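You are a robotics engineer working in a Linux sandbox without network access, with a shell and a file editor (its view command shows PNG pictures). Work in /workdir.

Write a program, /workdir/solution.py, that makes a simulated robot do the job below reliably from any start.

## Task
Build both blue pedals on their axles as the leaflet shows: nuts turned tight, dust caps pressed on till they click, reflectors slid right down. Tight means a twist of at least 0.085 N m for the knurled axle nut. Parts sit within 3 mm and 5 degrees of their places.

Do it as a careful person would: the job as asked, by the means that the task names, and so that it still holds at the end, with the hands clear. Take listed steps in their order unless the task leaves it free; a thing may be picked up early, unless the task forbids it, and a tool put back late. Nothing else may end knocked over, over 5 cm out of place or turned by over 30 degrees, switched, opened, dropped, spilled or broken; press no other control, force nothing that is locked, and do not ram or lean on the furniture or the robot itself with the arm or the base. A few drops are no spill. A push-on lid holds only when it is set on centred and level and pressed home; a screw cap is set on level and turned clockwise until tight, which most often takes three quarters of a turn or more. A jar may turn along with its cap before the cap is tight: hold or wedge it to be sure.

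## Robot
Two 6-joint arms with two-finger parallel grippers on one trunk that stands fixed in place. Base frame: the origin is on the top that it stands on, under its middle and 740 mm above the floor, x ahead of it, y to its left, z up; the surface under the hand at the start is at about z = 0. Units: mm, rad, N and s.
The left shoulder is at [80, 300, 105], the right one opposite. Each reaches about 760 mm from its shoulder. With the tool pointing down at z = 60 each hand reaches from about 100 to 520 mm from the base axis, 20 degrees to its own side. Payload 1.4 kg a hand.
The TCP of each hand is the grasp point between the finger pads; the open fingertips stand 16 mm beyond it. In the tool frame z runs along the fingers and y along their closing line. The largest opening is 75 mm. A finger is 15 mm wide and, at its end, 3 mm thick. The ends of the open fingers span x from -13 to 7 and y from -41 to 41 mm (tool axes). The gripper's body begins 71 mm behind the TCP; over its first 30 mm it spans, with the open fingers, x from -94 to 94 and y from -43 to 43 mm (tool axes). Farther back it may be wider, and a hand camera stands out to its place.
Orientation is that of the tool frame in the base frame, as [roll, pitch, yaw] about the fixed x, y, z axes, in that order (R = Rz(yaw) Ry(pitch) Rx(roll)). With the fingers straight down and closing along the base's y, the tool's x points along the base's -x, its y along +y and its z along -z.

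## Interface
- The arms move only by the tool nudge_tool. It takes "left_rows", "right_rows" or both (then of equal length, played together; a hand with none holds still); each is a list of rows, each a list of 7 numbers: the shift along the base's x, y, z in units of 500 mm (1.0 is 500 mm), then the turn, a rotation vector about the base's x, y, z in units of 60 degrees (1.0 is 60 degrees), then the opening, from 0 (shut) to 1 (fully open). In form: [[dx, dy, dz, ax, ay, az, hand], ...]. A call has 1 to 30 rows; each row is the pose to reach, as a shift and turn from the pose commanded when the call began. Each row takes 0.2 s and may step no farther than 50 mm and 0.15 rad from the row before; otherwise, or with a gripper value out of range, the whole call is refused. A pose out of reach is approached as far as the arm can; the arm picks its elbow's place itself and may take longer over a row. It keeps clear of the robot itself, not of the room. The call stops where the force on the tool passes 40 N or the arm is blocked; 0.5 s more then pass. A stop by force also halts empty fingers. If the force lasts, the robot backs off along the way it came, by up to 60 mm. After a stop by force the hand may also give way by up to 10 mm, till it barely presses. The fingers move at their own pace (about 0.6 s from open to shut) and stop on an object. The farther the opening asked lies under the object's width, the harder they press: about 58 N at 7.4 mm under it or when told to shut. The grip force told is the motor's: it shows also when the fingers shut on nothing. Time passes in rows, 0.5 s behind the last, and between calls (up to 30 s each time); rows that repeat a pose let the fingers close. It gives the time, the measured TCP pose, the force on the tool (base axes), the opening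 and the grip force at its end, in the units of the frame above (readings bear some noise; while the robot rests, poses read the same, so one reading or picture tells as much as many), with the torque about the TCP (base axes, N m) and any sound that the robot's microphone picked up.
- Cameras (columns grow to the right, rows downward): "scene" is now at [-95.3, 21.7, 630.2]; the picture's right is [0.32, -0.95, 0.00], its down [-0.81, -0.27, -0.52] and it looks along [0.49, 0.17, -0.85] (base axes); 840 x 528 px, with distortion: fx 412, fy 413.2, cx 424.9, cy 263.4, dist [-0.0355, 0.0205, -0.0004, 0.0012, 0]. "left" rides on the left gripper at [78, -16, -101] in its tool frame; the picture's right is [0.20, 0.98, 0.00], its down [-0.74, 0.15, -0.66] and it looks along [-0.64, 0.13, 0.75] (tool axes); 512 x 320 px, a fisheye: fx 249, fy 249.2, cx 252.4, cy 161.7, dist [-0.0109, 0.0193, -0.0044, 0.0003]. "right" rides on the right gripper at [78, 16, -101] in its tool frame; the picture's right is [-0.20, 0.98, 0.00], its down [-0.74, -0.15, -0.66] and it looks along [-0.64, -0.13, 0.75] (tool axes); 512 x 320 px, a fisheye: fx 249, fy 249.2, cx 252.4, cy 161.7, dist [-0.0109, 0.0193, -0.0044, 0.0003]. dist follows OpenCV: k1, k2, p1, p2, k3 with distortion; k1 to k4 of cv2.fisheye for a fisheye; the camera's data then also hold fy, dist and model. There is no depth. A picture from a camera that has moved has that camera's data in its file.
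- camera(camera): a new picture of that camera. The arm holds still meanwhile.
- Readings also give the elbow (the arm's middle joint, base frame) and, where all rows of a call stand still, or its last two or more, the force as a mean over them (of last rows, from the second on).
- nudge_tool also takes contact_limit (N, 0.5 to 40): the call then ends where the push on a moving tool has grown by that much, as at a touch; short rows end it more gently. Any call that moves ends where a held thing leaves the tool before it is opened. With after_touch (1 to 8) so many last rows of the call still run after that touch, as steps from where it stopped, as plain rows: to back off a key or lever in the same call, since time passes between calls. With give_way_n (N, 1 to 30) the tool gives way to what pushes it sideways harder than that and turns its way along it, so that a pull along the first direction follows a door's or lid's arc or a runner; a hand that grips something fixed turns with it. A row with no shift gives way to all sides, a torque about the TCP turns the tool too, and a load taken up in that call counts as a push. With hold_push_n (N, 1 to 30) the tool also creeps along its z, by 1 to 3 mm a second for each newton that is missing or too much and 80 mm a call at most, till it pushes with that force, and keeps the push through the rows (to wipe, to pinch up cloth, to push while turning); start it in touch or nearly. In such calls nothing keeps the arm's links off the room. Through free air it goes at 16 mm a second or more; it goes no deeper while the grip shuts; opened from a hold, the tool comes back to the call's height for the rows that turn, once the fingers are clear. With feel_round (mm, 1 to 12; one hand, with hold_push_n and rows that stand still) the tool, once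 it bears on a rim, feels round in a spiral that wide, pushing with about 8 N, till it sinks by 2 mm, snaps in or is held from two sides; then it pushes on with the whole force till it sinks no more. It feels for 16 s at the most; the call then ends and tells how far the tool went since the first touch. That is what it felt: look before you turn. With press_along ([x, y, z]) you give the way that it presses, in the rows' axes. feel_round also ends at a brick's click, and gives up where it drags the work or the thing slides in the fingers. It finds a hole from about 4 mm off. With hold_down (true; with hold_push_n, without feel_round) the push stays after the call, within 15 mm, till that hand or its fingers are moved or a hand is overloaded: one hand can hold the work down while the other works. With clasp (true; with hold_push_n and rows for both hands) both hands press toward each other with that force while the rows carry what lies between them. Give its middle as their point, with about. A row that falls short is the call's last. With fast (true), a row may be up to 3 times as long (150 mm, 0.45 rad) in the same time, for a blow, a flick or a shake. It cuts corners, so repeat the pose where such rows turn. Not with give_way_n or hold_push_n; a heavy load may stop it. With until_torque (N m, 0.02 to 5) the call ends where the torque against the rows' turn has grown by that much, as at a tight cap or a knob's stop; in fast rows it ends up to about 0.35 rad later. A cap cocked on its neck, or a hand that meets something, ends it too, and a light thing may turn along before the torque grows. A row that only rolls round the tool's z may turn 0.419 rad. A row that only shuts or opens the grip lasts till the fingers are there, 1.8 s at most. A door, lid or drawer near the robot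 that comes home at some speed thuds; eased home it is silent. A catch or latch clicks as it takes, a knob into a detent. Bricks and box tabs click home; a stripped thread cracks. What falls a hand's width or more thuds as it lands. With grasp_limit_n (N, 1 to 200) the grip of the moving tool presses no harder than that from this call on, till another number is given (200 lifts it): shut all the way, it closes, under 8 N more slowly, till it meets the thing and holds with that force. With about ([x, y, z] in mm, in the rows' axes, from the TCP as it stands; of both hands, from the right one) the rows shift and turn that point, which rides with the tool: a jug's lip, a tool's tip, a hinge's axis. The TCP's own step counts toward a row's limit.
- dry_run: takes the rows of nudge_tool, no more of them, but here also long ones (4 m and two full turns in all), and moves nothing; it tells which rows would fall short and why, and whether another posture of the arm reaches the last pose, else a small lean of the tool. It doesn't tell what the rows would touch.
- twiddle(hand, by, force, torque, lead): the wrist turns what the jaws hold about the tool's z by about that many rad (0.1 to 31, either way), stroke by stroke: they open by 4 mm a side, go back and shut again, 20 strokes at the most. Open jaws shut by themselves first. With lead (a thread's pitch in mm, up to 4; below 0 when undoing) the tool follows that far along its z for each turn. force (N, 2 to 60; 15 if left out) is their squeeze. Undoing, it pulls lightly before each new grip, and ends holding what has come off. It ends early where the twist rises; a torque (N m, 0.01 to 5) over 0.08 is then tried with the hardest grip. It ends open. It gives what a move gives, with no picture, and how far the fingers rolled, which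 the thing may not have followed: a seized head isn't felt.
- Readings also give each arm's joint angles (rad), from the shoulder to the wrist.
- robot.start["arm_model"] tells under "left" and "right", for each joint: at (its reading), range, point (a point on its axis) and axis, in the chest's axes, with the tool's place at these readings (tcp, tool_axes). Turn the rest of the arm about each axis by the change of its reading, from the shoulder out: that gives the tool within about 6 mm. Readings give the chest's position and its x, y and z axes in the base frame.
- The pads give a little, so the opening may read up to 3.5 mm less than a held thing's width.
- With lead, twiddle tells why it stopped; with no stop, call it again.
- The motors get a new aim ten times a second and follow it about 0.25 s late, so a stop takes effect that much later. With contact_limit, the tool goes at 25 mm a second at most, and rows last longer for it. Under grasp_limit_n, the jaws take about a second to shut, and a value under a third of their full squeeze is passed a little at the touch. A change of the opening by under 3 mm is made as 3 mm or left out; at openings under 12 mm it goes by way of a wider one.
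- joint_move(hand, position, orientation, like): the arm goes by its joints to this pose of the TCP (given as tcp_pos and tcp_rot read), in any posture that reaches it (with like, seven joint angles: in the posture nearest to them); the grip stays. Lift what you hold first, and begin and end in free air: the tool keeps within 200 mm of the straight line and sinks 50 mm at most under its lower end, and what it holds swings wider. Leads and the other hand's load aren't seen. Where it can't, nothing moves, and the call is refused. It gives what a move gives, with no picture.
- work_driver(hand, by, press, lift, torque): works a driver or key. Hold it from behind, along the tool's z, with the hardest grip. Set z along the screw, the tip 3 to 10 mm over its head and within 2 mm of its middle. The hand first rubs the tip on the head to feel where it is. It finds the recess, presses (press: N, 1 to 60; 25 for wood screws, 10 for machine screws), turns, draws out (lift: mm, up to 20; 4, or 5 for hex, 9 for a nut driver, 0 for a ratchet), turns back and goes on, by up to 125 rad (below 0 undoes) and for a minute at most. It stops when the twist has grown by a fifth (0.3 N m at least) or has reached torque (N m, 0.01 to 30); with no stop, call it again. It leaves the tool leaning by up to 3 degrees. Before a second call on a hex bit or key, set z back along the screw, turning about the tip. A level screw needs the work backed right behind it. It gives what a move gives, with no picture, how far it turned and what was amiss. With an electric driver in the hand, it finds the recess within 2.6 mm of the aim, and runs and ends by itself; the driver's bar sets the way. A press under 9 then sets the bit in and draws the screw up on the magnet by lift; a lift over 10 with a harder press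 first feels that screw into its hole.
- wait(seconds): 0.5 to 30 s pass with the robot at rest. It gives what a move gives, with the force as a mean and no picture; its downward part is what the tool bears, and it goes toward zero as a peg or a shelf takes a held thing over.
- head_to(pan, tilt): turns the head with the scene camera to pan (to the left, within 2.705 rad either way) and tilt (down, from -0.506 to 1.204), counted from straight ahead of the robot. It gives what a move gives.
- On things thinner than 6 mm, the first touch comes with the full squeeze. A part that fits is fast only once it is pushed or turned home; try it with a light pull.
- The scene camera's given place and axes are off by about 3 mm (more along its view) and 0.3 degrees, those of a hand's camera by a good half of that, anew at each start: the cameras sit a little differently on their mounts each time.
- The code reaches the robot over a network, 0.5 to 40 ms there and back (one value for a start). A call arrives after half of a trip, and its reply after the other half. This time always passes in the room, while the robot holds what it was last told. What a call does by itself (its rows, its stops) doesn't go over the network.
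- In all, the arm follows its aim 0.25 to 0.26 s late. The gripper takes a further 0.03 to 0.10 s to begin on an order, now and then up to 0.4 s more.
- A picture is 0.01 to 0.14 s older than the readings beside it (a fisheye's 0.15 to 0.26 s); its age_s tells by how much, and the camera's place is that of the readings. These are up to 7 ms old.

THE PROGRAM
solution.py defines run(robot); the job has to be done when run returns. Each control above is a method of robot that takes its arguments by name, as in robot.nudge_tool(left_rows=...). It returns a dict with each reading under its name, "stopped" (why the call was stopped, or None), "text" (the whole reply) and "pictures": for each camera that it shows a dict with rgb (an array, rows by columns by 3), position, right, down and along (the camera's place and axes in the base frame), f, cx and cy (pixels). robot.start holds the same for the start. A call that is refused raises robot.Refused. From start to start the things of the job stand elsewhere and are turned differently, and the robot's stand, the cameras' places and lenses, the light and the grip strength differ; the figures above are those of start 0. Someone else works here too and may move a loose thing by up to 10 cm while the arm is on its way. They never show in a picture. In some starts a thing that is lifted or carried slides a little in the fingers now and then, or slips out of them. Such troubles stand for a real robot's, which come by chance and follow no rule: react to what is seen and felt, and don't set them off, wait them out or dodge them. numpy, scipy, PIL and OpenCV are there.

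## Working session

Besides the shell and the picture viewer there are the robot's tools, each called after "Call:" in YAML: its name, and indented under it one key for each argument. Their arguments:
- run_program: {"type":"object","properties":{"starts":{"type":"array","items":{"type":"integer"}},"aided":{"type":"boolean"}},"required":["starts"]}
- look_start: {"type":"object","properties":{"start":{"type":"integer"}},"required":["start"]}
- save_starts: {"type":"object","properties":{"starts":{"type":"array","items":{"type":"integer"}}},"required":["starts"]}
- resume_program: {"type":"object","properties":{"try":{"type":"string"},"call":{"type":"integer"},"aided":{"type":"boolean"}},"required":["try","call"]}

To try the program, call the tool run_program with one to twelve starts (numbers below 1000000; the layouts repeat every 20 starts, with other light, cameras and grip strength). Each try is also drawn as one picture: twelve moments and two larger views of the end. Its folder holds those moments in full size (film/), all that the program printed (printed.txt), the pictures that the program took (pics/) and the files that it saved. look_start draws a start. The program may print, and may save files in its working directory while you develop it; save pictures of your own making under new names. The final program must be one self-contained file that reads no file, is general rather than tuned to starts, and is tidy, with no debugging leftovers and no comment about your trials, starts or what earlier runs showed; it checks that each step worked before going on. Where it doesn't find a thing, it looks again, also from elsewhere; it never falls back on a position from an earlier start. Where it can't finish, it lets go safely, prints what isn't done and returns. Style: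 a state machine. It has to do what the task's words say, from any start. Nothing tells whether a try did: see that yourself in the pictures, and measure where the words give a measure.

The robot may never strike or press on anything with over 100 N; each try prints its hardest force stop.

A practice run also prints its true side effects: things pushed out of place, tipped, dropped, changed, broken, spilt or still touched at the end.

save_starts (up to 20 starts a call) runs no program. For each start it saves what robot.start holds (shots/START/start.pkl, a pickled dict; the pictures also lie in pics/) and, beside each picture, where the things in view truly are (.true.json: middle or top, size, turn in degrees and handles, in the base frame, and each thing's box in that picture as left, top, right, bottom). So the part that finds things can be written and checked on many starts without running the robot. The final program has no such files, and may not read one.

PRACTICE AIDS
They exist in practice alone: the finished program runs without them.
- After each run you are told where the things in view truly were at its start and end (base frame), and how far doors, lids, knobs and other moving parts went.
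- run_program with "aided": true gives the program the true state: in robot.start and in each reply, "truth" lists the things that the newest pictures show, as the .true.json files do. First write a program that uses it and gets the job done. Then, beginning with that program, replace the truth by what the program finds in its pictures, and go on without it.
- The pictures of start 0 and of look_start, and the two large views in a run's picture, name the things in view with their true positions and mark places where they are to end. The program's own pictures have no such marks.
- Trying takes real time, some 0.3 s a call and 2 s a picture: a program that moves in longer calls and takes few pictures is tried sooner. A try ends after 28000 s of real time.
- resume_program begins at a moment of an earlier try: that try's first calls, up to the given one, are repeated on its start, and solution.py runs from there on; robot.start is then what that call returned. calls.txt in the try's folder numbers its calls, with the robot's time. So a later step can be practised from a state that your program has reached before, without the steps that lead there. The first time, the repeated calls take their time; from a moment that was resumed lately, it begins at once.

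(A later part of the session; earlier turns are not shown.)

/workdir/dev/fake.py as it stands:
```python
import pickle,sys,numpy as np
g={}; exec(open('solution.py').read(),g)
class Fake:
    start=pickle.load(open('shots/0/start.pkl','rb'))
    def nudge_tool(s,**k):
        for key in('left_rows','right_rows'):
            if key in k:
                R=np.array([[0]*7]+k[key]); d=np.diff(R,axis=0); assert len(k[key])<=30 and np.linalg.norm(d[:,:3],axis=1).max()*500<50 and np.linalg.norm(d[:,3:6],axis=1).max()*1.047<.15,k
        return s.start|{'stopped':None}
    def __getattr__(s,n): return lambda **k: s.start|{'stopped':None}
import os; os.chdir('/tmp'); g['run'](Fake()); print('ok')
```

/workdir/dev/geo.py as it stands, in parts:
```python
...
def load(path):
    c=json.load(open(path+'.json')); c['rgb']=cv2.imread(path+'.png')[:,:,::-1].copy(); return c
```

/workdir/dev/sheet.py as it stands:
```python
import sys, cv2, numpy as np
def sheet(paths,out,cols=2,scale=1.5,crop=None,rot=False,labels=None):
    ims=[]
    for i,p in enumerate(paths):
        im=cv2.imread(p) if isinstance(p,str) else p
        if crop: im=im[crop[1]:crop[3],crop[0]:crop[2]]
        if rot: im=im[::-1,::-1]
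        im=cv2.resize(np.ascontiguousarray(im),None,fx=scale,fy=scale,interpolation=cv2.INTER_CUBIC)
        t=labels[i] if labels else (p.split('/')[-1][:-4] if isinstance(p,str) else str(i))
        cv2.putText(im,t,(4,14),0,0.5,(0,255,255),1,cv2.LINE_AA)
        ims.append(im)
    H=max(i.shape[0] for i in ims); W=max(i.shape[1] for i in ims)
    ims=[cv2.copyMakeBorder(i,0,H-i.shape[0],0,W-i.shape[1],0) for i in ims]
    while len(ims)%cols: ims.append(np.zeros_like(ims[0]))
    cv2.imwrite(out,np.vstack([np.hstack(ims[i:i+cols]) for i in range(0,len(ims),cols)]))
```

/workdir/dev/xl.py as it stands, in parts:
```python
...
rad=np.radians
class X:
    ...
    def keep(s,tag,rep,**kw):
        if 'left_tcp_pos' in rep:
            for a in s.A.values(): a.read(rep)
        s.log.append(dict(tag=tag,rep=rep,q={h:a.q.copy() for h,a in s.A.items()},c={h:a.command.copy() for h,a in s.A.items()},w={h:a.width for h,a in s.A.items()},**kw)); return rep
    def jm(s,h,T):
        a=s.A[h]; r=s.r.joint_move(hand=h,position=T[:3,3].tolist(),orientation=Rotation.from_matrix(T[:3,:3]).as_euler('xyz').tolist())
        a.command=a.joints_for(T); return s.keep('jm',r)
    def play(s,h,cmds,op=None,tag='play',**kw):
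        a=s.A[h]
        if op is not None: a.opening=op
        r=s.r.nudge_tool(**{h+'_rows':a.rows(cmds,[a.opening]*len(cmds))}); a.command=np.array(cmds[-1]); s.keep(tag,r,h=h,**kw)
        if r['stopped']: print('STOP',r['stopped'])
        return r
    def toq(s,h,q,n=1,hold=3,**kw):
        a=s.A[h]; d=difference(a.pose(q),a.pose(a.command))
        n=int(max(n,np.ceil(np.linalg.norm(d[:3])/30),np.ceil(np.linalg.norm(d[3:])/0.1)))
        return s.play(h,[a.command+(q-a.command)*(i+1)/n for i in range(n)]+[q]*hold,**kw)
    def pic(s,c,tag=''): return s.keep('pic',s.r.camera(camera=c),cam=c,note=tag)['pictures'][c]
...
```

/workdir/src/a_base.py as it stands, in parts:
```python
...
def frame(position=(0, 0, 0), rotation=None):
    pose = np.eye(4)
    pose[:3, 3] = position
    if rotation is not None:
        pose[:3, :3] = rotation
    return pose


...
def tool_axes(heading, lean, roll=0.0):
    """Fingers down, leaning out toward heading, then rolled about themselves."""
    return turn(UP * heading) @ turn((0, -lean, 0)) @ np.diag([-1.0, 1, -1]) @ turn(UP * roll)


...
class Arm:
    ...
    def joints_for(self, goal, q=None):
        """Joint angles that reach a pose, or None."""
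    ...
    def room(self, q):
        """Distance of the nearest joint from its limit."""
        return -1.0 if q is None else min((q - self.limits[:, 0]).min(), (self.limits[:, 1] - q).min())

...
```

Call:
run_program:
  starts: [10,11,12,13,14,15,16,17,18,19]

```text
start 10: the program ran to its end; ended at 40 s after 27 calls; force stops 0; side effects: none; picture: runs/009_start10/film.png
truly, at the start (base frame, mm): large red bearing middle [245.0, 244.0, 17.0], turned -88.0 degrees; pedal body middle [468.0, 285.0, 39.0], turned 4.0 degrees; small green bearing middle [244.0, 299.0, 17.0], turned -88.0 degrees; pedal reflector middle [247.0, 188.0, 37.0], turned -88.0 degrees; pedal reflector middle [249.0, 152.0, 37.0], turned -88.0 degrees; large red bearing middle [253.0, 24.0, 17.0], turned -88.0 degrees; pedal body middle [384.0, -177.0, 39.0], turned 158.0 degrees; small green bearing middle [255.0, -31.0, 17.0], turned -88.0 degrees; pedal reflector middle [250.0, 116.0, 37.0], turned -88.0 degrees; pedal reflector middle [251.0, 80.0, 37.0], turned -88.0 degrees; knurled axle nut middle [318.0, 156.0, 6.0], turned 6.0 degrees; pedal dust cap middle [334.0, 308.0, 11.0], turned -16.0 degrees; knurled axle nut middle [461.0, -114.0, 6.0], turned -93.0 degrees; pedal dust cap middle [246.0, -189.0, 11.0], turned 109.0 degrees; arbor spacer middle [425.0, -300.0, 6.0], turned -90.0 degrees; arbor spacer middle [315.0, -400.0, 77.0], turned -90.0 degrees
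truly, at the end (base frame, mm): large red bearing middle [245.0, 244.0, 17.0], turned -88.0 degrees; pedal body middle [468.0, 285.0, 39.0], turned 4.0 degrees; small green bearing middle [244.0, 299.0, 17.0], turned -88.0 degrees; pedal reflector middle [247.0, 188.0, 37.0], turned -88.0 degrees; pedal reflector middle [249.0, 152.0, 37.0], turned -88.0 degrees; large red bearing middle [253.0, 24.0, 17.0], turned -88.0 degrees; pedal body middle [384.0, -177.0, 39.0], turned 158.0 degrees; small green bearing middle [255.0, -31.0, 17.0], turned -88.0 degrees; pedal reflector middle [250.0, 116.0, 37.0], turned -88.0 degrees; pedal reflector middle [251.0, 80.0, 37.0], turned -88.0 degrees; knurled axle nut middle [318.0, 156.0, 6.0], turned 6.0 degrees; pedal dust cap middle [334.0, 308.0, 11.0], turned -16.0 degrees; knurled axle nut middle [461.0, -114.0, 6.0], turned -93.0 degrees; pedal dust cap middle [246.0, -189.0, 11.0], turned 109.0 degrees; arbor spacer middle [315.0, -400.0, 77.0], turned -90.0 degrees; steel wire wheel middle [315.0, -400.0, 65.0], turned -90.0 degrees

start 11: the program ran to its end; ended at 40 s after 27 calls; force stops 0; side effects: none; picture: runs/009_start11/film.png
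truly, at the start (base frame, mm): large red bearing middle [170.0, 31.0, 17.0], turned -90.0 degrees; pedal body middle [397.0, 156.0, 39.0], turned 141.0 degrees; small green bearing middle [170.0, 86.0, 17.0], turned -90.0 degrees; pedal reflector middle [170.0, -25.0, 37.0], turned -90.0 degrees; pedal reflector middle [169.0, -61.0, 37.0], turned -90.0 degrees; large red bearing middle [169.0, -189.0, 17.0], turned -90.0 degrees; pedal body middle [430.0, -193.0, 39.0], turned 107.0 degrees; small green bearing middle [168.0, -244.0, 17.0], turned -90.0 degrees; pedal reflector middle [169.0, -97.0, 37.0], turned -90.0 degrees; pedal reflector middle [169.0, -133.0, 37.0], turned -90.0 degrees; knurled axle nut middle [235.0, 78.0, 6.0], turned -49.0 degrees; pedal dust cap middle [254.0, 165.0, 11.0], turned -165.0 degrees; knurled axle nut middle [260.0, -176.0, 6.0], turned 147.0 degrees; pedal dust cap middle [327.0, -272.0, 11.0], turned -169.0 degrees; arbor spacer middle [375.0, -400.0, 6.0], turned -90.0 degrees; folded grey shorts middle [306.0, 410.0, 24.0], turned -89.0 degrees
truly, at the end (base frame, mm): large red bearing middle [170.0, 31.0, 17.0], turned -90.0 degrees; pedal body middle [397.0, 156.0, 39.0], turned 141.0 degrees; small green bearing middle [170.0, 86.0, 17.0], turned -90.0 degrees; pedal reflector middle [170.0, -25.0, 37.0], turned -90.0 degrees; pedal reflector middle [169.0, -61.0, 37.0], turned -90.0 degrees; large red bearing middle [169.0, -189.0, 17.0], turned -90.0 degrees; pedal body middle [430.0, -193.0, 39.0], turned 107.0 degrees; small green bearing middle [168.0, -244.0, 17.0], turned -90.0 degrees; pedal reflector middle [169.0, -97.0, 37.0], turned -90.0 degrees; pedal reflector middle [169.0, -133.0, 37.0],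 turned -90.0 degrees; knurled axle nut middle [235.0, 78.0, 6.0], turned -49.0 degrees; pedal dust cap middle [254.0, 165.0, 11.0], turned -165.0 degrees; knurled axle nut middle [260.0, -176.0, 6.0], turned 147.0 degrees; pedal dust cap middle [327.0, -272.0, 11.0], turned -169.0 degrees; arbor spacer middle [265.0, -500.0, 77.0], turned -90.0 degrees; folded grey shorts middle [306.0, 410.0, 24.0], turned -89.0 degrees

start 12: the program ran to its end; ended at 40 s after 27 calls; force stops 0; side effects: none; picture: runs/009_start12/film.png
truly, at the start (base frame, mm): large red bearing middle [260.0, 170.0, 17.0], turned -90.0 degrees; pedal body middle [127.0, 172.0, 39.0], turned -119.0 degrees; small green bearing middle [260.0, 225.0, 17.0], turned -90.0 degrees; pedal reflector middle [260.0, 114.0, 37.0], turned -90.0 degrees; pedal reflector middle [260.0, 78.0, 37.0], turned -90.0 degrees; large red bearing middle [260.0, -50.0, 17.0], turned -90.0 degrees; pedal body middle [466.0, 31.0, 39.0], turned 162.0 degrees; small green bearing middle [260.0, -105.0, 17.0], turned -90.0 degrees; pedal reflector middle [260.0, 42.0, 37.0], turned -90.0 degrees; pedal reflector middle [260.0, 6.0, 37.0], turned -90.0 degrees; knurled axle nut middle [359.0, 291.0, 6.0], turned -92.0 degrees; pedal dust cap middle [315.0, 203.0, 11.0], turned 121.0 degrees; knurled axle nut middle [405.0, -98.0, 6.0], turned -23.0 degrees; pedal dust cap middle [404.0, -164.0, 11.0], turned -7.0 degrees; arbor spacer middle [425.0, -300.0, 6.0], turned -90.0 degrees; arbor spacer middle [315.0, -400.0, 77.0], turned -90.0 degrees
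truly, at the end (base frame, mm): large red bearing middle [260.0, 170.0, 17.0], turned -90.0 degrees; pedal body middle [127.0, 172.0, 39.0], turned -119.0 degrees; small green bearing middle [260.0, 225.0, 17.0], turned -90.0 degrees; pedal reflector middle [260.0, 114.0, 37.0], turned -90.0 degrees; pedal reflector middle [260.0, 78.0, 37.0], turned -90.0 degrees; large red bearing middle [260.0, -50.0, 17.0], turned -90.0 degrees; pedal body middle [466.0, 31.0, 39.0], turned 162.0 degrees; small green bearing middle [260.0, -105.0, 17.0], turned -90.0 degrees; pedal reflector middle [260.0, 42.0, 37.0], turned -90.0 degrees; pedal reflector middle [260.0, 6.0, 37.0], turned -90.0 degrees; knurled axle nut middle [359.0, 291.0, 6.0], turned -92.0 degrees; pedal dust cap middle [315.0, 203.0, 11.0], turned 121.0 degrees; knurled axle nut middle [405.0, -98.0, 6.0], turned -23.0 degrees; pedal dust cap middle [404.0, -164.0, 11.0], turned -7.0 degrees; arbor spacer middle [315.0, -400.0, 77.0], turned -90.0 degrees; steel wire wheel middle [315.0, -400.0, 65.0], turned -90.0 degrees

start 13: the program ran to its end; ended at 40 s after 27 calls; force stops 0; side effects: none; picture: runs/009_start13/film.png
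truly, at the start (base frame, mm): large red bearing middle [227.0, 192.0, 17.0], turned -92.0 degrees; pedal body middle [468.0, 137.0, 39.0], turned -134.0 degrees; small green bearing middle [230.0, 247.0, 17.0], turned -92.0 degrees; pedal reflector middle [225.0, 136.0, 37.0], turned -92.0 degrees; pedal reflector middle [224.0, 100.0, 37.0], turned -92.0 degrees; large red bearing middle [218.0, -28.0, 17.0], turned -92.0 degrees; pedal body middle [215.0, -200.0, 39.0], turned -18.0 degrees; small green bearing middle [216.0, -83.0, 17.0], turned -92.0 degrees; pedal reflector middle [222.0, 64.0, 37.0], turned -92.0 degrees; pedal reflector middle [221.0, 28.0, 37.0], turned -92.0 degrees; knurled axle nut middle [381.0, 286.0, 6.0], turned -91.0 degrees; pedal dust cap middle [287.0, 267.0, 11.0], turned -89.0 degrees; knurled axle nut middle [313.0, -79.0, 6.0], turned 21.0 degrees; pedal dust cap middle [423.0, -121.0, 11.0], turned 45.0 degrees; arbor spacer middle [425.0, -300.0, 6.0], turned -90.0 degrees; arbor spacer middle [315.0, -400.0, 77.0], turned -90.0 degrees
truly, at the end (base frame, mm): large red bearing middle [227.0, 192.0, 17.0], turned -92.0 degrees; pedal body middle [468.0, 137.0, 39.0], turned -134.0 degrees; small green bearing middle [230.0, 247.0, 17.0], turned -92.0 degrees; pedal reflector middle [225.0, 136.0, 37.0], turned -92.0 degrees; pedal reflector middle [224.0, 100.0, 37.0], turned -92.0 degrees; large red bearing middle [218.0, -28.0, 17.0], turned -92.0 degrees; pedal body middle [215.0, -200.0, 39.0], turned -18.0 degrees; small green bearing middle [216.0, -83.0, 17.0], turned -92.0 degrees; pedal reflector middle [222.0, 64.0, 37.0], turned -92.0 degrees; pedal reflector middle [221.0, 28.0, 37.0], turned -92.0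 degrees; knurled axle nut middle [381.0, 286.0, 6.0], turned -91.0 degrees; pedal dust cap middle [287.0, 267.0, 11.0], turned -89.0 degrees; knurled axle nut middle [313.0, -79.0, 6.0], turned 21.0 degrees; pedal dust cap middle [423.0, -121.0, 11.0], turned 45.0 degrees; arbor spacer middle [315.0, -400.0, 77.0], turned -90.0 degrees; steel wire wheel middle [315.0, -400.0, 65.0], turned -90.0 degrees

start 14: the program ran to its end; ended at 39 s after 27 calls; force stops 0; side effects: none; picture: runs/009_start14/film.png
truly, at the start (base frame, mm): large red bearing middle [180.0, 77.0, 17.0], turned -88.0 degrees; pedal body middle [319.0, 189.0, 39.0], turned -108.0 degrees; small green bearing middle [178.0, 131.0, 17.0], turned -88.0 degrees; pedal reflector middle [182.0, 21.0, 37.0], turned -88.0 degrees; pedal reflector middle [183.0, -15.0, 37.0], turned -88.0 degrees; large red bearing middle [188.0, -143.0, 17.0], turned -88.0 degrees; pedal body middle [406.0, -76.0, 39.0], turned -82.0 degrees; small green bearing middle [190.0, -198.0, 17.0], turned -88.0 degrees; pedal reflector middle [185.0, -51.0, 37.0], turned -88.0 degrees; pedal reflector middle [186.0, -87.0, 37.0], turned -88.0 degrees; knurled axle nut middle [255.0, 43.0, 6.0], turned 69.0 degrees; pedal dust cap middle [407.0, 222.0, 11.0], turned 159.0 degrees; knurled axle nut middle [251.0, -12.0, 6.0], turned 57.0 degrees; pedal dust cap middle [264.0, -183.0, 11.0], turned 179.0 degrees; arbor spacer middle [375.0, -350.0, 6.0], turned -90.0 degrees; stripping disc middle [375.0, -430.0, 7.0], turned -90.0 degrees
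truly, at the end (base frame, mm): large red bearing middle [180.0, 77.0, 17.0], turned -88.0 degrees; pedal body middle [319.0, 189.0, 39.0], turned -108.0 degrees; small green bearing middle [178.0, 131.0, 17.0], turned -88.0 degrees; pedal reflector middle [182.0, 21.0, 37.0], turned -88.0 degrees; pedal reflector middle [183.0, -15.0, 37.0], turned -88.0 degrees; large red bearing middle [188.0, -143.0, 17.0], turned -88.0 degrees; pedal body middle [406.0, -76.0, 39.0], turned -82.0 degrees; small green bearing middle [190.0, -198.0, 17.0], turned -88.0 degrees; pedal reflector middle [185.0, -51.0, 37.0], turned -88.0 degrees; pedal reflector middle [186.0, -87.0, 37.0], turned -88.0 degrees; knurled axle nut middle [255.0, 43.0, 6.0], turned 69.0 degrees; pedal dust cap middle [407.0, 222.0, 11.0], turned 159.0 degrees; knurled axle nut middle [251.0, -12.0, 6.0], turned 57.0 degrees; pedal dust cap middle [264.0, -183.0, 11.0], turned 179.0 degrees; arbor spacer middle [265.0, -450.0, 77.0], turned -90.0 degrees; steel wire wheel middle [265.0, -450.0, 65.0], turned -90.0 degrees

start 15: the program ran to its end; ended at 39 s after 27 calls; force stops 0; side effects: none; picture: runs/009_start15/film.png
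truly, at the start (base frame, mm): large red bearing middle [260.0, 166.0, 17.0], turned -80.0 degrees; pedal body middle [449.0, 174.0, 39.0], turned 131.0 degrees; small green bearing middle [250.0, 221.0, 17.0], turned -80.0 degrees; pedal reflector middle [270.0, 111.0, 37.0], turned -80.0 degrees; pedal reflector middle [277.0, 76.0, 37.0], turned -80.0 degrees; large red bearing middle [299.0, -50.0, 17.0], turned -80.0 degrees; pedal body middle [421.0, -171.0, 39.0], turned -149.0 degrees; small green bearing middle [309.0, -104.0, 17.0], turned -80.0 degrees; pedal reflector middle [283.0, 40.0, 37.0], turned -80.0 degrees; pedal reflector middle [289.0, 5.0, 37.0], turned -80.0 degrees; knurled axle nut middle [380.0, 232.0, 6.0], turned -64.0 degrees; pedal dust cap middle [366.0, 298.0, 11.0], turned -72.0 degrees; knurled axle nut middle [481.0, -50.0, 6.0], turned 120.0 degrees; pedal dust cap middle [229.0, -208.0, 11.0], turned 51.0 degrees; arbor spacer middle [425.0, -300.0, 6.0], turned -90.0 degrees; arbor spacer middle [315.0, -400.0, 77.0], turned -90.0 degrees
truly, at the end (base frame, mm): large red bearing middle [260.0, 166.0, 17.0], turned -80.0 degrees; pedal body middle [449.0, 174.0, 39.0], turned 131.0 degrees; small green bearing middle [250.0, 221.0, 17.0], turned -80.0 degrees; pedal reflector middle [270.0, 111.0, 37.0], turned -80.0 degrees; pedal reflector middle [277.0, 76.0, 37.0], turned -80.0 degrees; large red bearing middle [299.0, -50.0, 17.0], turned -80.0 degrees; pedal body middle [421.0, -171.0, 39.0], turned -149.0 degrees; small green bearing middle [309.0, -104.0, 17.0], turned -80.0 degrees; pedal reflector middle [283.0, 40.0, 37.0], turned -80.0 degrees; pedal reflector middle [289.0, 5.0, 37.0], turned -80.0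 degrees; knurled axle nut middle [380.0, 232.0, 6.0], turned -64.0 degrees; pedal dust cap middle [366.0, 298.0, 11.0], turned -72.0 degrees; knurled axle nut middle [481.0, -50.0, 6.0], turned 120.0 degrees; pedal dust cap middle [229.0, -208.0, 11.0], turned 51.0 degrees; arbor spacer middle [315.0, -400.0, 77.0], turned -90.0 degrees; steel wire wheel middle [315.0, -400.0, 65.0], turned -90.0 degrees

start 16: the program ran to its end; ended at 40 s after 27 calls; force stops 0; side effects: none; picture: runs/009_start16/film.png
truly, at the start (base frame, mm): large red bearing middle [260.0, 170.0, 17.0], turned -90.0 degrees; pedal body middle [133.0, 144.0, 39.0], turned -169.0 degrees; small green bearing middle [260.0, 225.0, 17.0], turned -90.0 degrees; pedal reflector middle [260.0, 114.0, 37.0], turned -90.0 degrees; pedal reflector middle [260.0, 78.0, 37.0], turned -90.0 degrees; large red bearing middle [260.0, -50.0, 17.0], turned -90.0 degrees; pedal body middle [428.0, -224.0, 39.0], turned 102.0 degrees; small green bearing middle [260.0, -105.0, 17.0], turned -90.0 degrees; pedal reflector middle [260.0, 42.0, 37.0], turned -90.0 degrees; pedal reflector middle [260.0, 6.0, 37.0], turned -90.0 degrees; knurled axle nut middle [315.0, 56.0, 6.0], turned -22.0 degrees; pedal dust cap middle [285.0, 308.0, 11.0], turned -76.0 degrees; knurled axle nut middle [321.0, -87.0, 6.0], turned -145.0 degrees; pedal dust cap middle [336.0, -139.0, 11.0], turned -24.0 degrees; arbor spacer middle [425.0, -300.0, 6.0], turned -90.0 degrees; arbor spacer middle [315.0, -400.0, 77.0], turned -90.0 degrees
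truly, at the end (base frame, mm): large red bearing middle [260.0, 170.0, 17.0], turned -90.0 degrees; pedal body middle [133.0, 144.0, 39.0], turned -169.0 degrees; small green bearing middle [260.0, 225.0, 17.0], turned -90.0 degrees; pedal reflector middle [260.0, 114.0, 37.0], turned -90.0 degrees; pedal reflector middle [260.0, 78.0, 37.0], turned -90.0 degrees; large red bearing middle [260.0, -50.0, 17.0], turned -90.0 degrees; pedal body middle [428.0, -224.0, 39.0], turned 102.0 degrees; small green bearing middle [260.0, -105.0, 17.0], turned -90.0 degrees; pedal reflector middle [260.0, 42.0, 37.0], turned -90.0 degrees; pedal reflector middle [260.0, 6.0, 37.0], turned -90.0 degrees; knurled axle nut middle [315.0, 56.0, 6.0], turned -22.0 degrees; pedal dust cap middle [285.0, 308.0, 11.0], turned -76.0 degrees; knurled axle nut middle [321.0, -87.0, 6.0], turned -145.0 degrees; pedal dust cap middle [336.0, -139.0, 11.0], turned -24.0 degrees; arbor spacer middle [315.0, -400.0, 77.0], turned -90.0 degrees; steel wire wheel middle [315.0, -400.0, 65.0], turned -90.0 degrees

start 17: the program ran to its end; ended at 39 s after 27 calls; force stops 0; side effects: none; picture: runs/009_start17/film.png
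truly, at the start (base frame, mm): large red bearing middle [260.0, 120.0, 17.0], turned -90.0 degrees; pedal body middle [165.0, 90.0, 39.0], turned -87.0 degrees; small green bearing middle [260.0, 175.0, 17.0], turned -90.0 degrees; pedal reflector middle [260.0, 64.0, 37.0], turned -90.0 degrees; pedal reflector middle [260.0, 28.0, 37.0], turned -90.0 degrees; large red bearing middle [260.0, -100.0, 17.0], turned -90.0 degrees; pedal body middle [464.0, -37.0, 39.0], turned 104.0 degrees; small green bearing middle [260.0, -155.0, 17.0], turned -90.0 degrees; pedal reflector middle [260.0, -8.0, 37.0], turned -90.0 degrees; pedal reflector middle [260.0, -44.0, 37.0], turned -90.0 degrees; knurled axle nut middle [339.0, 264.0, 6.0], turned -30.0 degrees; pedal dust cap middle [394.0, 206.0, 11.0], turned -125.0 degrees; knurled axle nut middle [341.0, -142.0, 6.0], turned -59.0 degrees; pedal dust cap middle [473.0, -261.0, 11.0], turned 126.0 degrees; arbor spacer middle [425.0, -350.0, 6.0], turned -90.0 degrees; brass wheel middle [275.0, -330.0, 6.0], turned -90.0 degrees
truly, at the end (base frame, mm): large red bearing middle [260.0, 120.0, 17.0], turned -90.0 degrees; pedal body middle [165.0, 90.0, 39.0], turned -87.0 degrees; small green bearing middle [260.0, 175.0, 17.0], turned -90.0 degrees; pedal reflector middle [260.0, 64.0, 37.0], turned -90.0 degrees; pedal reflector middle [260.0, 28.0, 37.0], turned -90.0 degrees; large red bearing middle [260.0, -100.0, 17.0], turned -90.0 degrees; pedal body middle [464.0, -37.0, 39.0], turned 104.0 degrees; small green bearing middle [260.0, -155.0, 17.0], turned -90.0 degrees; pedal reflector middle [260.0, -8.0, 37.0], turned -90.0 degrees; pedal reflector middle [260.0, -44.0, 37.0], turned -90.0 degrees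; knurled axle nut middle [339.0, 264.0, 6.0], turned -30.0 degrees; pedal dust cap middle [394.0, 206.0, 11.0], turned -125.0 degrees; knurled axle nut middle [341.0, -142.0, 6.0], turned -59.0 degrees; pedal dust cap middle [473.0, -261.0, 11.0], turned 126.0 degrees; arbor spacer middle [315.0, -450.0, 77.0], turned -90.0 degrees; steel wire wheel middle [315.0, -450.0, 65.0], turned -90.0 degrees

start 18: the program ran to its end; ended at 39 s after 27 calls; force stops 0; side effects: none; picture: runs/009_start18/film.png
truly, at the start (base frame, mm): large red bearing middle [281.0, 136.0, 17.0], turned -96.0 degrees; pedal body middle [456.0, 119.0, 39.0], turned -128.0 degrees; small green bearing middle [286.0, 190.0, 17.0], turned -96.0 degrees; pedal reflector middle [275.0, 80.0, 37.0], turned -96.0 degrees; pedal reflector middle [271.0, 44.0, 37.0], turned -96.0 degrees; large red bearing middle [258.0, -83.0, 17.0], turned -96.0 degrees; pedal body middle [132.0, 74.0, 39.0], turned -20.0 degrees; small green bearing middle [252.0, -138.0, 17.0], turned -96.0 degrees; pedal reflector middle [267.0, 8.0, 37.0], turned -96.0 degrees; pedal reflector middle [264.0, -28.0, 37.0], turned -96.0 degrees; knurled axle nut middle [341.0, 252.0, 6.0], turned -172.0 degrees; pedal dust cap middle [400.0, 264.0, 11.0], turned -92.0 degrees; knurled axle nut middle [398.0, -131.0, 6.0], turned 56.0 degrees; pedal dust cap middle [414.0, -213.0, 11.0], turned 14.0 degrees; arbor spacer middle [425.0, -300.0, 6.0], turned -90.0 degrees; arbor spacer middle [315.0, -400.0, 77.0], turned -90.0 degrees
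truly, at the end (base frame, mm): large red bearing middle [281.0, 136.0, 17.0], turned -96.0 degrees; pedal body middle [456.0, 119.0, 39.0], turned -128.0 degrees; small green bearing middle [286.0, 190.0, 17.0], turned -96.0 degrees; pedal reflector middle [275.0, 80.0, 37.0], turned -96.0 degrees; pedal reflector middle [271.0, 44.0, 37.0], turned -96.0 degrees; large red bearing middle [258.0, -83.0, 17.0], turned -96.0 degrees; pedal body middle [132.0, 74.0, 39.0], turned -20.0 degrees; small green bearing middle [252.0, -138.0, 17.0], turned -96.0 degrees; pedal reflector middle [267.0, 8.0, 37.0], turned -96.0 degrees; pedal reflector middle [264.0, -28.0, 37.0], turned -96.0 degrees; knurled axle nut middle [341.0, 252.0, 6.0], turned -172.0 degrees; pedal dust cap middle [400.0, 264.0, 11.0], turned -92.0 degrees; knurled axle nut middle [398.0, -131.0, 6.0], turned 56.0 degrees; pedal dust cap middle [414.0, -213.0, 11.0], turned 14.0 degrees; arbor spacer middle [315.0, -400.0, 77.0], turned -90.0 degrees; steel wire wheel middle [315.0, -400.0, 65.0], turned -90.0 degrees

start 19: the program ran to its end; ended at 39 s after 27 calls; force stops 0; side effects: none; picture: runs/009_start19/film.png
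truly, at the start (base frame, mm): large red bearing middle [246.0, 214.0, 17.0], turned -87.0 degrees; pedal body middle [452.0, 145.0, 39.0], turned -87.0 degrees; small green bearing middle [243.0, 269.0, 17.0], turned -87.0 degrees; pedal reflector middle [250.0, 158.0, 37.0], turned -87.0 degrees; pedal reflector middle [252.0, 122.0, 37.0], turned -87.0 degrees; large red bearing middle [259.0, -6.0, 17.0], turned -87.0 degrees; pedal body middle [180.0, -127.0, 39.0], turned -81.0 degrees; small green bearing middle [262.0, -61.0, 17.0], turned -87.0 degrees; pedal reflector middle [254.0, 86.0, 37.0], turned -87.0 degrees; pedal reflector middle [256.0, 50.0, 37.0], turned -87.0 degrees; knurled axle nut middle [320.0, 101.0, 6.0], turned 83.0 degrees; pedal dust cap middle [408.0, 273.0, 11.0], turned 64.0 degrees; knurled axle nut middle [307.0, 45.0, 6.0], turned 104.0 degrees; pedal dust cap middle [413.0, -211.0, 11.0], turned -154.0 degrees; arbor spacer middle [425.0, -300.0, 6.0], turned -90.0 degrees; arbor spacer middle [315.0, -400.0, 77.0], turned -90.0 degrees
truly, at the end (base frame, mm): large red bearing middle [246.0, 214.0, 17.0], turned -87.0 degrees; pedal body middle [452.0, 145.0, 39.0], turned -87.0 degrees; small green bearing middle [243.0, 269.0, 17.0], turned -87.0 degrees; pedal reflector middle [250.0, 158.0, 37.0], turned -87.0 degrees; pedal reflector middle [252.0, 122.0, 37.0], turned -87.0 degrees; large red bearing middle [259.0, -6.0, 17.0], turned -87.0 degrees; pedal body middle [180.0, -127.0, 39.0], turned -81.0 degrees; small green bearing middle [262.0, -61.0, 17.0], turned -87.0 degrees; pedal reflector middle [254.0, 86.0, 37.0], turned -87.0 degrees; pedal reflector middle [256.0, 50.0, 37.0], turned -87.0 degrees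; knurled axle nut middle [320.0, 101.0, 6.0], turned 83.0 degrees; pedal dust cap middle [408.0, 273.0, 11.0], turned 64.0 degrees; knurled axle nut middle [307.0, 45.0, 6.0], turned 104.0 degrees; pedal dust cap middle [413.0, -211.0, 11.0], turned -154.0 degrees; arbor spacer middle [315.0, -400.0, 77.0], turned -90.0 degrees; steel wire wheel middle [315.0, -400.0, 65.0], turned -90.0 degrees
```

```bash
cd /workdir; mkdir -p data; for s in $(seq 0 19); do ln -sfn /workdir/runs/00[89]_start$s data/s$s; done; for s in $(seq 0 19); do ln -sfn $(ls -d /workdir/runs/00[89]_start$s) data/s$s; done; ls -l data | head -4
cat > dev/e6.py <<'E'
def main(robot,x):
    for h,sg in(('left',1),('right',-1)):
        x.jm(h,frame((390,292*sg,165),tool_axes(0,rad(12))))
    for h,sg in(('left',1),('right',-1)):
        a=x.A[h]
        for p,hd,ln in(((470,150 if sg>0 else 20,215),-20 if sg>0 else 25,42),((480,120 if sg>0 else 60,205),-8 if sg>0 else 15,36)):
            q=a.joints_for(frame(p,tool_axes(rad(hd),rad(ln)))); print(a.room(q))
            x.toq(h,a.joints_for(frame((380,230*sg,205),tool_axes(0,rad(25)))),hold=0)
            x.toq(h,q)
            for w in(75,55,38,24,14,5):
                x.play(h,[q]*5,op=w); x.pic(h,'finger')
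            a.opening=75
        x.toq(h,a.joints_for(frame((330,330*sg,205),tool_axes(0,rad(25)))),hold=0)
    x.keep('head',robot.head_to(pan=0.0,tilt=0.9)); h='left'; a=x.A[h]
    for roll in(0,-90,90):
        for ln in (25,80):
            x.toq(h,a.joints_for(frame((280,130,260 if ln>30 else 215),tool_axes(rad(-38),rad(ln),rad(roll)))),hold=0,n=12); x.play(h,[a.command]*3); x.pic('scene')
E
cat src/a_base.py dev/xl.py dev/e6.py > solution.py; python3 dev/fake.py
python3 - <<'E'
import sys; sys.path.insert(0,'dev')
from geo import *
from sheet import sheet
ims=[]
for s in range(20):
    L=pickle.load(open(f'data/s{s}/log.pkl','rb')); c=[e for e in L if e.get('cam')=='scene'][0]['rep']['pictures']['scene']
    ims.append(c['rgb'][130:440,170:620,::-1])
sheet(ims,'v/a.png',4,1.0)
E
```

```text
total 0
lrwxrwxrwx 1 agent agent 24 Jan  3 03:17 s0 -> /workdir/runs/008_start0
lrwxrwxrwx 1 agent agent 24 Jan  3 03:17 s1 -> /workdir/runs/008_start1
lrwxrwxrwx 1 agent agent 25 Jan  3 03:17 s10 -> /workdir/runs/009_start10
0.7081537018131384
0.5107592954020788
0.5282482446041035
-1.0Traceback (most recent call last):
  File "/workdir/dev/fake.py", line 11, in <module>
    import os; os.chdir('/tmp'); g['run'](Fake()); print('ok')
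                                 ~~~~~~~~^^^^^^^^
  File "<string>", line 201, in run
  File "<string>", line 211, in main
  File "<string>", line 195, in toq
  File "<string>", line 113, in pose
  File "<string>", line 108, in chain
TypeError: 'NoneType' object is not subscriptable
```

View /workdir/v/a.png

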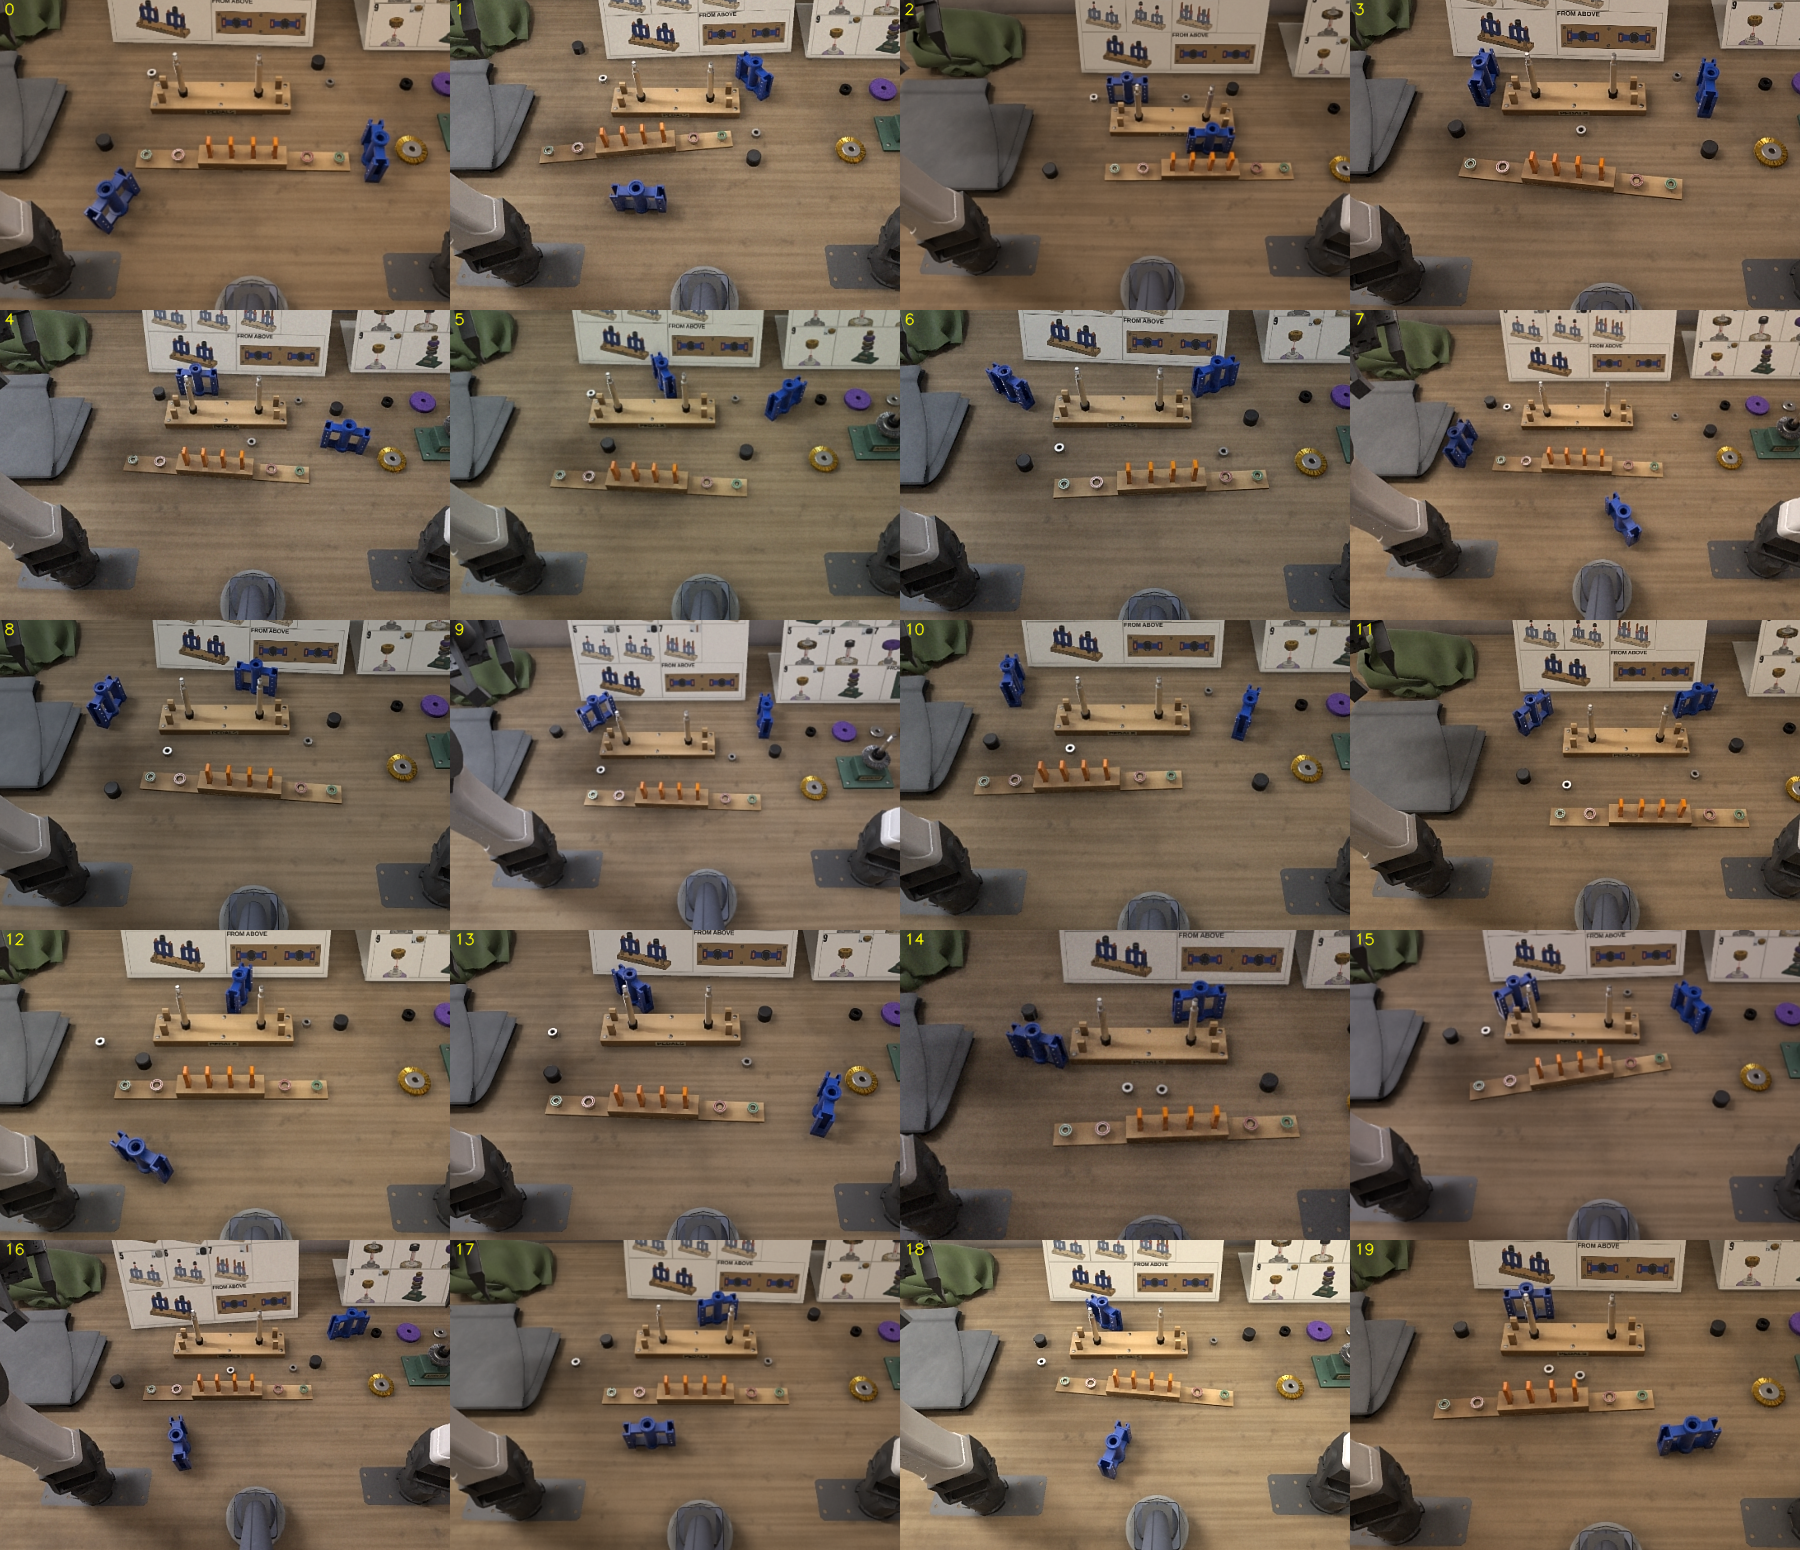

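```bash
cd /workdir; sed -i "s/(480,120 if sg>0 else 60,205),-8 if sg>0 else 15,36/(480,120 if sg>0 else -10,205),-8 if sg>0 else 20,38/" dev/e6.py; cat src/a_base.py dev/xl.py dev/e6.py > solution.py; python3 dev/fake.py
```

```text
0.7081537018131384
0.5739232469021628
0.5282482446041035
0.44217359478635143Traceback (most recent call last):
  File "/workdir/dev/fake.py", line 11, in <module>
    import os; os.chdir('/tmp'); g['run'](Fake()); print('ok')
                                 ~~~~~~~~^^^^^^^^
  File "<string>", line 201, in run
  File "<string>", line 219, in main
  File "<string>", line 197, in toq
  File "<string>", line 191, in play
  File "/workdir/dev/fake.py", line 8, in nudge_tool
    R=np.array([[0]*7]+k[key]); d=np.diff(R,axis=0); assert len(k[key])<=30 and np.linalg.norm(d[:,:3],axis=1).max()*500<50 and np.linalg.norm(d[:,3:6],axis=1).max()*1.047<.15,k
                                                            ^^^^^^^^^^^^^^^^^^^^^^^^^^^^^^^^^^^^^^^^^^^^^^^^^^^^^^^^^^^^^^^^^^^^^^^^^^^^^^^^^^^^^^^^^^^^^^^^^^^^^^^^^^^^^^^^^^^
AssertionError: {'left_rows': [[-0.00037724271852869153, -0.004679770096547259, -0.010066010139452828, 0.0774537528853159, -0.02586713420584135, -0.020138676540620168, 1.0], [-0.0010429177088909683, -0.008618011618878426, -0.02018312380323141, 0.1550353490001732, -0.05222954476128132, -0.0427965983437353, 1.0], [-0.0019674167655443853, -0.011801039380790258, -0.030267778641894724, 0.23263651850865705, -0.07916967425626624, -0.06797560746150522, 1.0], [-0.0031164347158519376, -0.014224273333782093, -0.04023600265089635, 0.3101481679122638, -0.10676888565284576, -0.09567369601542224, 1.0], [-0.004451522015362798, -0.01589266973071585, -0.0500044100691037, 0.3874602165251323, -0.13510747069803175, -0.12588540741618934, 1.0], [-0.005930746078501784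, -0.01682103073437247, -0.05949122327480365, 0.4644613786394826, -0.16426468624081336, -0.15860222569566151, 1.0], [-0.0075094526000196995, -0.017034179606119665, -0.0686173048248338, 0.5410388894937093, -0.19431881704270604, -0.19381295065880738, 1.0], [-0.009141115552469613, -0.01656699033163716, -0.07730718312620014, 0.6170781725279932, -0.22534726370113012, -0.2315040568067206, 1.0], [-0.010778262115676058, -0.015464262607477509, -0.08549005484764587, 0.6924624446644865, -0.25742665434550527, -0.2716600341501249, 1.0], [-0.012373456566949017, -0.013780435497778399, -0.09310074708455449, 0.7670722554697145, -0.29063297880735073, -0.3142637091168848, 1.0], [-0.0138803251941182, -0.011579135739631851, -0.10008062249258956, 0.8407849550309355, -0.32504174399701974, -0.3592965437451018, 1.0], [-0.01525460264217611, -0.008932559584957516, -0.10637841110696525, 0.9134740841868508, -0.36072814922805335, -0.40673891123136546, 1.0], [-0.01645517881748958, -0.005920690165307235, -0.11195095336306134, 0.9850086793727744, -0.39776728020017643, -0.4565703456537241, 1.0], [-0.017445124593856918, -0.002630355596010361, -0.11676383992287356, 1.055252482742353, -0.43623432026478487, -0.5087697632879907, 1.0], [-0.018192674126762655, 0.0008458636658573369, -0.12079193527770997, 1.1240630463775505, -0.4762047774286039, -0.5633156523545148, 1.0], [-0.01867214161173672, 0.00441086639690127, -0.12401977372271039, 1.191290717254729, -0.5177547252717133, -0.6201862272319875, 1.0], [-0.018864750835714404, 0.007964386075696439, -0.12644181816016897, 1.2567774871488016, -0.5609610555259883, -0.6793595421052446, 1.0], [-0.018759356872205105, 0.011404452118547738, -0.12806257425873083, 1.3203556887737697, -0.6059017394278939, -0.7408135576103833, 1.0], [-0.018353040756511403, 0.014628935887596697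, -0.1288965547424958, 1.3818465161125755, -0.6526560940578485, -0.8045261522184157, 1.0], [-0.01765155992977168, 0.017537157892093147, -0.12896809097229267, 1.441058343011018, -0.7013050486176898, -0.870475067748505, 1.0], [-0.01666963963279329, 0.020031530372330165, -0.12831099147214217, 1.497784809622522, -0.7519314038596377, -0.9386377753812564, 1.0], [-0.015431093224360325, 0.022019207639374372, -0.1269680496059392, 1.551802641113044, -0.8046200755066965, -1.0089912446669105, 1.0], [-0.013968762545746017, 0.023413715197767773, -0.12499040517948186, 1.6028691570920615, -0.8594583092857472, -1.0815115930531052, 1.0], [-0.01232427289603379, 0.024136527850346853, -0.12243676728688581, 1.6507194234638747, -0.91653585085029, -1.156173587081716, 1.0], [-0.01054760085575674, 0.024118566712367284, -0.11937250819356848, 1.6950629907622279, -0.9759450480259392, -1.2329499582224266, 1.0], [-0.00869645702666992, 0.023301585373712554, -0.11586864040611362, 1.735580154569436, -1.03778085496942, -1.3118104858032467, 1.0], [-0.006835489664805777, 0.021639416359290294, -0.11200069127948711, 1.7719176644631351, -1.102140697325642, -1.3927207859970965, 1.0], [-0.005035319090278449, 0.01909905055254694, -0.10784749151330641, 1.8036837983911835, -1.1691241434121773, -1.4756407284731885, 1.0], [-0.0033714165761720098, 0.015661524356563747, -0.10348989565281261, 1.8304427100482048, -1.2388323076820305, -1.5605223800339838, 1.0], [-0.0019228450655770074, 0.01132259204970626, -0.09900945420221649, 1.851707948776079, -1.3113668876637303, -1.647307345964329, 1.0], [-0.0007708824572671347, 0.006093164013683804, -0.09448705814738013, 1.8669350465172674, -1.3868287022221177, -1.735923343224906, 1.0], [2.4487431979878236e-06, -5.047758215823706e-07, -0.09000157754548496, 1.8755130673136975, -1.46531555469219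, -1.8262797929815728, 1.0]]}
```

Call:
run_program:
  starts: [18]

```text
start 18: the program crashed; ended at 82 s after 74 calls; force stops 0; side effects: none; picture: runs/010_start18/film.png
truly, at the start (base frame, mm): large red bearing middle [281.0, 136.0, 17.0], turned -96.0 degrees; pedal body middle [456.0, 119.0, 39.0], turned -128.0 degrees; small green bearing middle [286.0, 190.0, 17.0], turned -96.0 degrees; pedal reflector middle [275.0, 80.0, 37.0], turned -96.0 degrees; pedal reflector middle [271.0, 44.0, 37.0], turned -96.0 degrees; large red bearing middle [258.0, -83.0, 17.0], turned -96.0 degrees; pedal body middle [132.0, 74.0, 39.0], turned -20.0 degrees; small green bearing middle [252.0, -138.0, 17.0], turned -96.0 degrees; pedal reflector middle [267.0, 8.0, 37.0], turned -96.0 degrees; pedal reflector middle [264.0, -28.0, 37.0], turned -96.0 degrees; knurled axle nut middle [341.0, 252.0, 6.0], turned -172.0 degrees; pedal dust cap middle [400.0, 264.0, 11.0], turned -92.0 degrees; knurled axle nut middle [398.0, -131.0, 6.0], turned 56.0 degrees; pedal dust cap middle [414.0, -213.0, 11.0], turned 14.0 degrees; arbor spacer middle [425.0, -300.0, 6.0], turned -90.0 degrees; arbor spacer middle [315.0, -400.0, 77.0], turned -90.0 degrees
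truly, at the end (base frame, mm): large red bearing middle [281.0, 136.0, 17.0], turned -96.0 degrees; pedal body middle [456.0, 119.0, 39.0], turned -128.0 degrees; small green bearing middle [286.0, 190.0, 17.0], turned -96.0 degrees; pedal reflector middle [275.0, 80.0, 37.0], turned -96.0 degrees; pedal reflector middle [271.0, 44.0, 37.0], turned -96.0 degrees; large red bearing middle [258.0, -83.0, 17.0], turned -96.0 degrees; pedal body middle [132.0, 74.0, 39.0], turned -20.0 degrees; small green bearing middle [252.0, -138.0, 17.0], turned -96.0 degrees; pedal reflector middle [267.0, 8.0, 37.0], turned -96.0 degrees; pedal reflector middle [264.0, -28.0, 37.0], turned -96.0 degrees; pedal dust cap middle [400.0, 264.0, 11.0], turned -92.0 degrees; knurled axle nut middle [398.0, -131.0, 6.0], turned 56.0 degrees; pedal dust cap middle [414.0, -213.0, 11.0], turned 14.0 degrees; arbor spacer middle [315.0, -400.0, 77.0], turned -90.0 degrees; steel wire wheel middle [315.0, -400.0, 65.0], turned -90.0 degrees; brass wheel middle [275.0, -280.0, 6.0], turned -90.0 degrees
0.7085746506489684
0.5743207443740058
0.5277994824928736
0.44170565067493217
Traceback (most recent call last):
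  File "solution.py", line 201, in run
    try: main(robot,x)
         ~~~~^^^^^^^^^
  File "solution.py", line 219, in main
    x.toq(h,a.joints_for(frame((280,130,260 if ln>30 else 215),tool_axes(rad(-38),rad(ln),rad(roll)))),hold=0,n=12); x.play(h,[a.command]*3); x.pic('scene')
    ~~~~~^^^^^^^^^^^^^^^^^^^^^^^^^^^^^^^^^^^^^^^^^^^^^^^^^^^^^^^^^^^^^^^^^^^^^^^^^^^^^^^^^^^^^^^^^^^^^^^^^^^^^^^^^^
  File "solution.py", line 197, in toq
    return s.play(h,[a.command+(q-a.command)*(i+1)/n for i in range(n)]+[q]*hold,**kw)
           ~~~~~~^^^^^^^^^^^^^^^^^^^^^^^^^^^^^^^^^^^^^^^^^^^^^^^^^^^^^^^^^^^^^^^^^^^^^
  File "solution.py", line 191, in play
    r=s.r.nudge_tool(**{h+'_rows':a.rows(cmds,[a.opening]*len(cmds))}); a.command=np.array(cmds[-1]); s.keep(tag,r,h=h,**kw)
Refused: the rows must be a list of 1 to 30 entries
```

```bash
cd /workdir; python3 - <<'E'
import sys; sys.path.insert(0,'dev')
from geo import *
from sheet import sheet
L=pickle.load(open('runs/010_start18/log.pkl','rb'))
P=[e for e in L if e.get('note')=='finger']
print([round(e['w'][e['cam']],1) for e in P])
def g(e):
    im=e['rep']['pictures'][e['cam']]['rgb'][:,:,::-1]; im=(255*(im/255.)**0.6).astype(np.uint8)
    im=cv2.resize(im[70:320,80:470],None,fx=2,fy=2,interpolation=cv2.INTER_CUBIC)
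    for u in range(100,470,50): cv2.putText(im,str(u),((u-80)*2-10,495),0,.35,(0,255,0)); cv2.line(im,((u-80)*2,478),((u-80)*2,486),(0,255,0))
    for v in range(100,320,50): cv2.putText(im,str(v),(10,(v-70)*2+4),0,.35,(0,255,0)); cv2.line(im,(0,(v-70)*2),(8,(v-70)*2),(0,255,0))
    return im
sheet([g(P[i]) for i in(0,3,12,17)],'v/a.png',2,1.0)
S=[e['rep']['pictures']['scene']['rgb'][:,:,::-1] for e in L if e.get('cam')=='scene']
sheet([(255*(s[90:380,150:480]/255.)**.6).astype(np.uint8) for s in S],'v/b.png',3,1.5)
E
```

```text
[75.0, 55.0, 38.1, 24.0, 14.1, 6.1, 75.0, 55.0, 38.1, 24.0, 14.1, 6.1, 75.0, 55.0, 38.1, 24.0, 14.1, 6.1, 75.0, 55.0, 38.1, 24.0, 14.1, 6.1]
```

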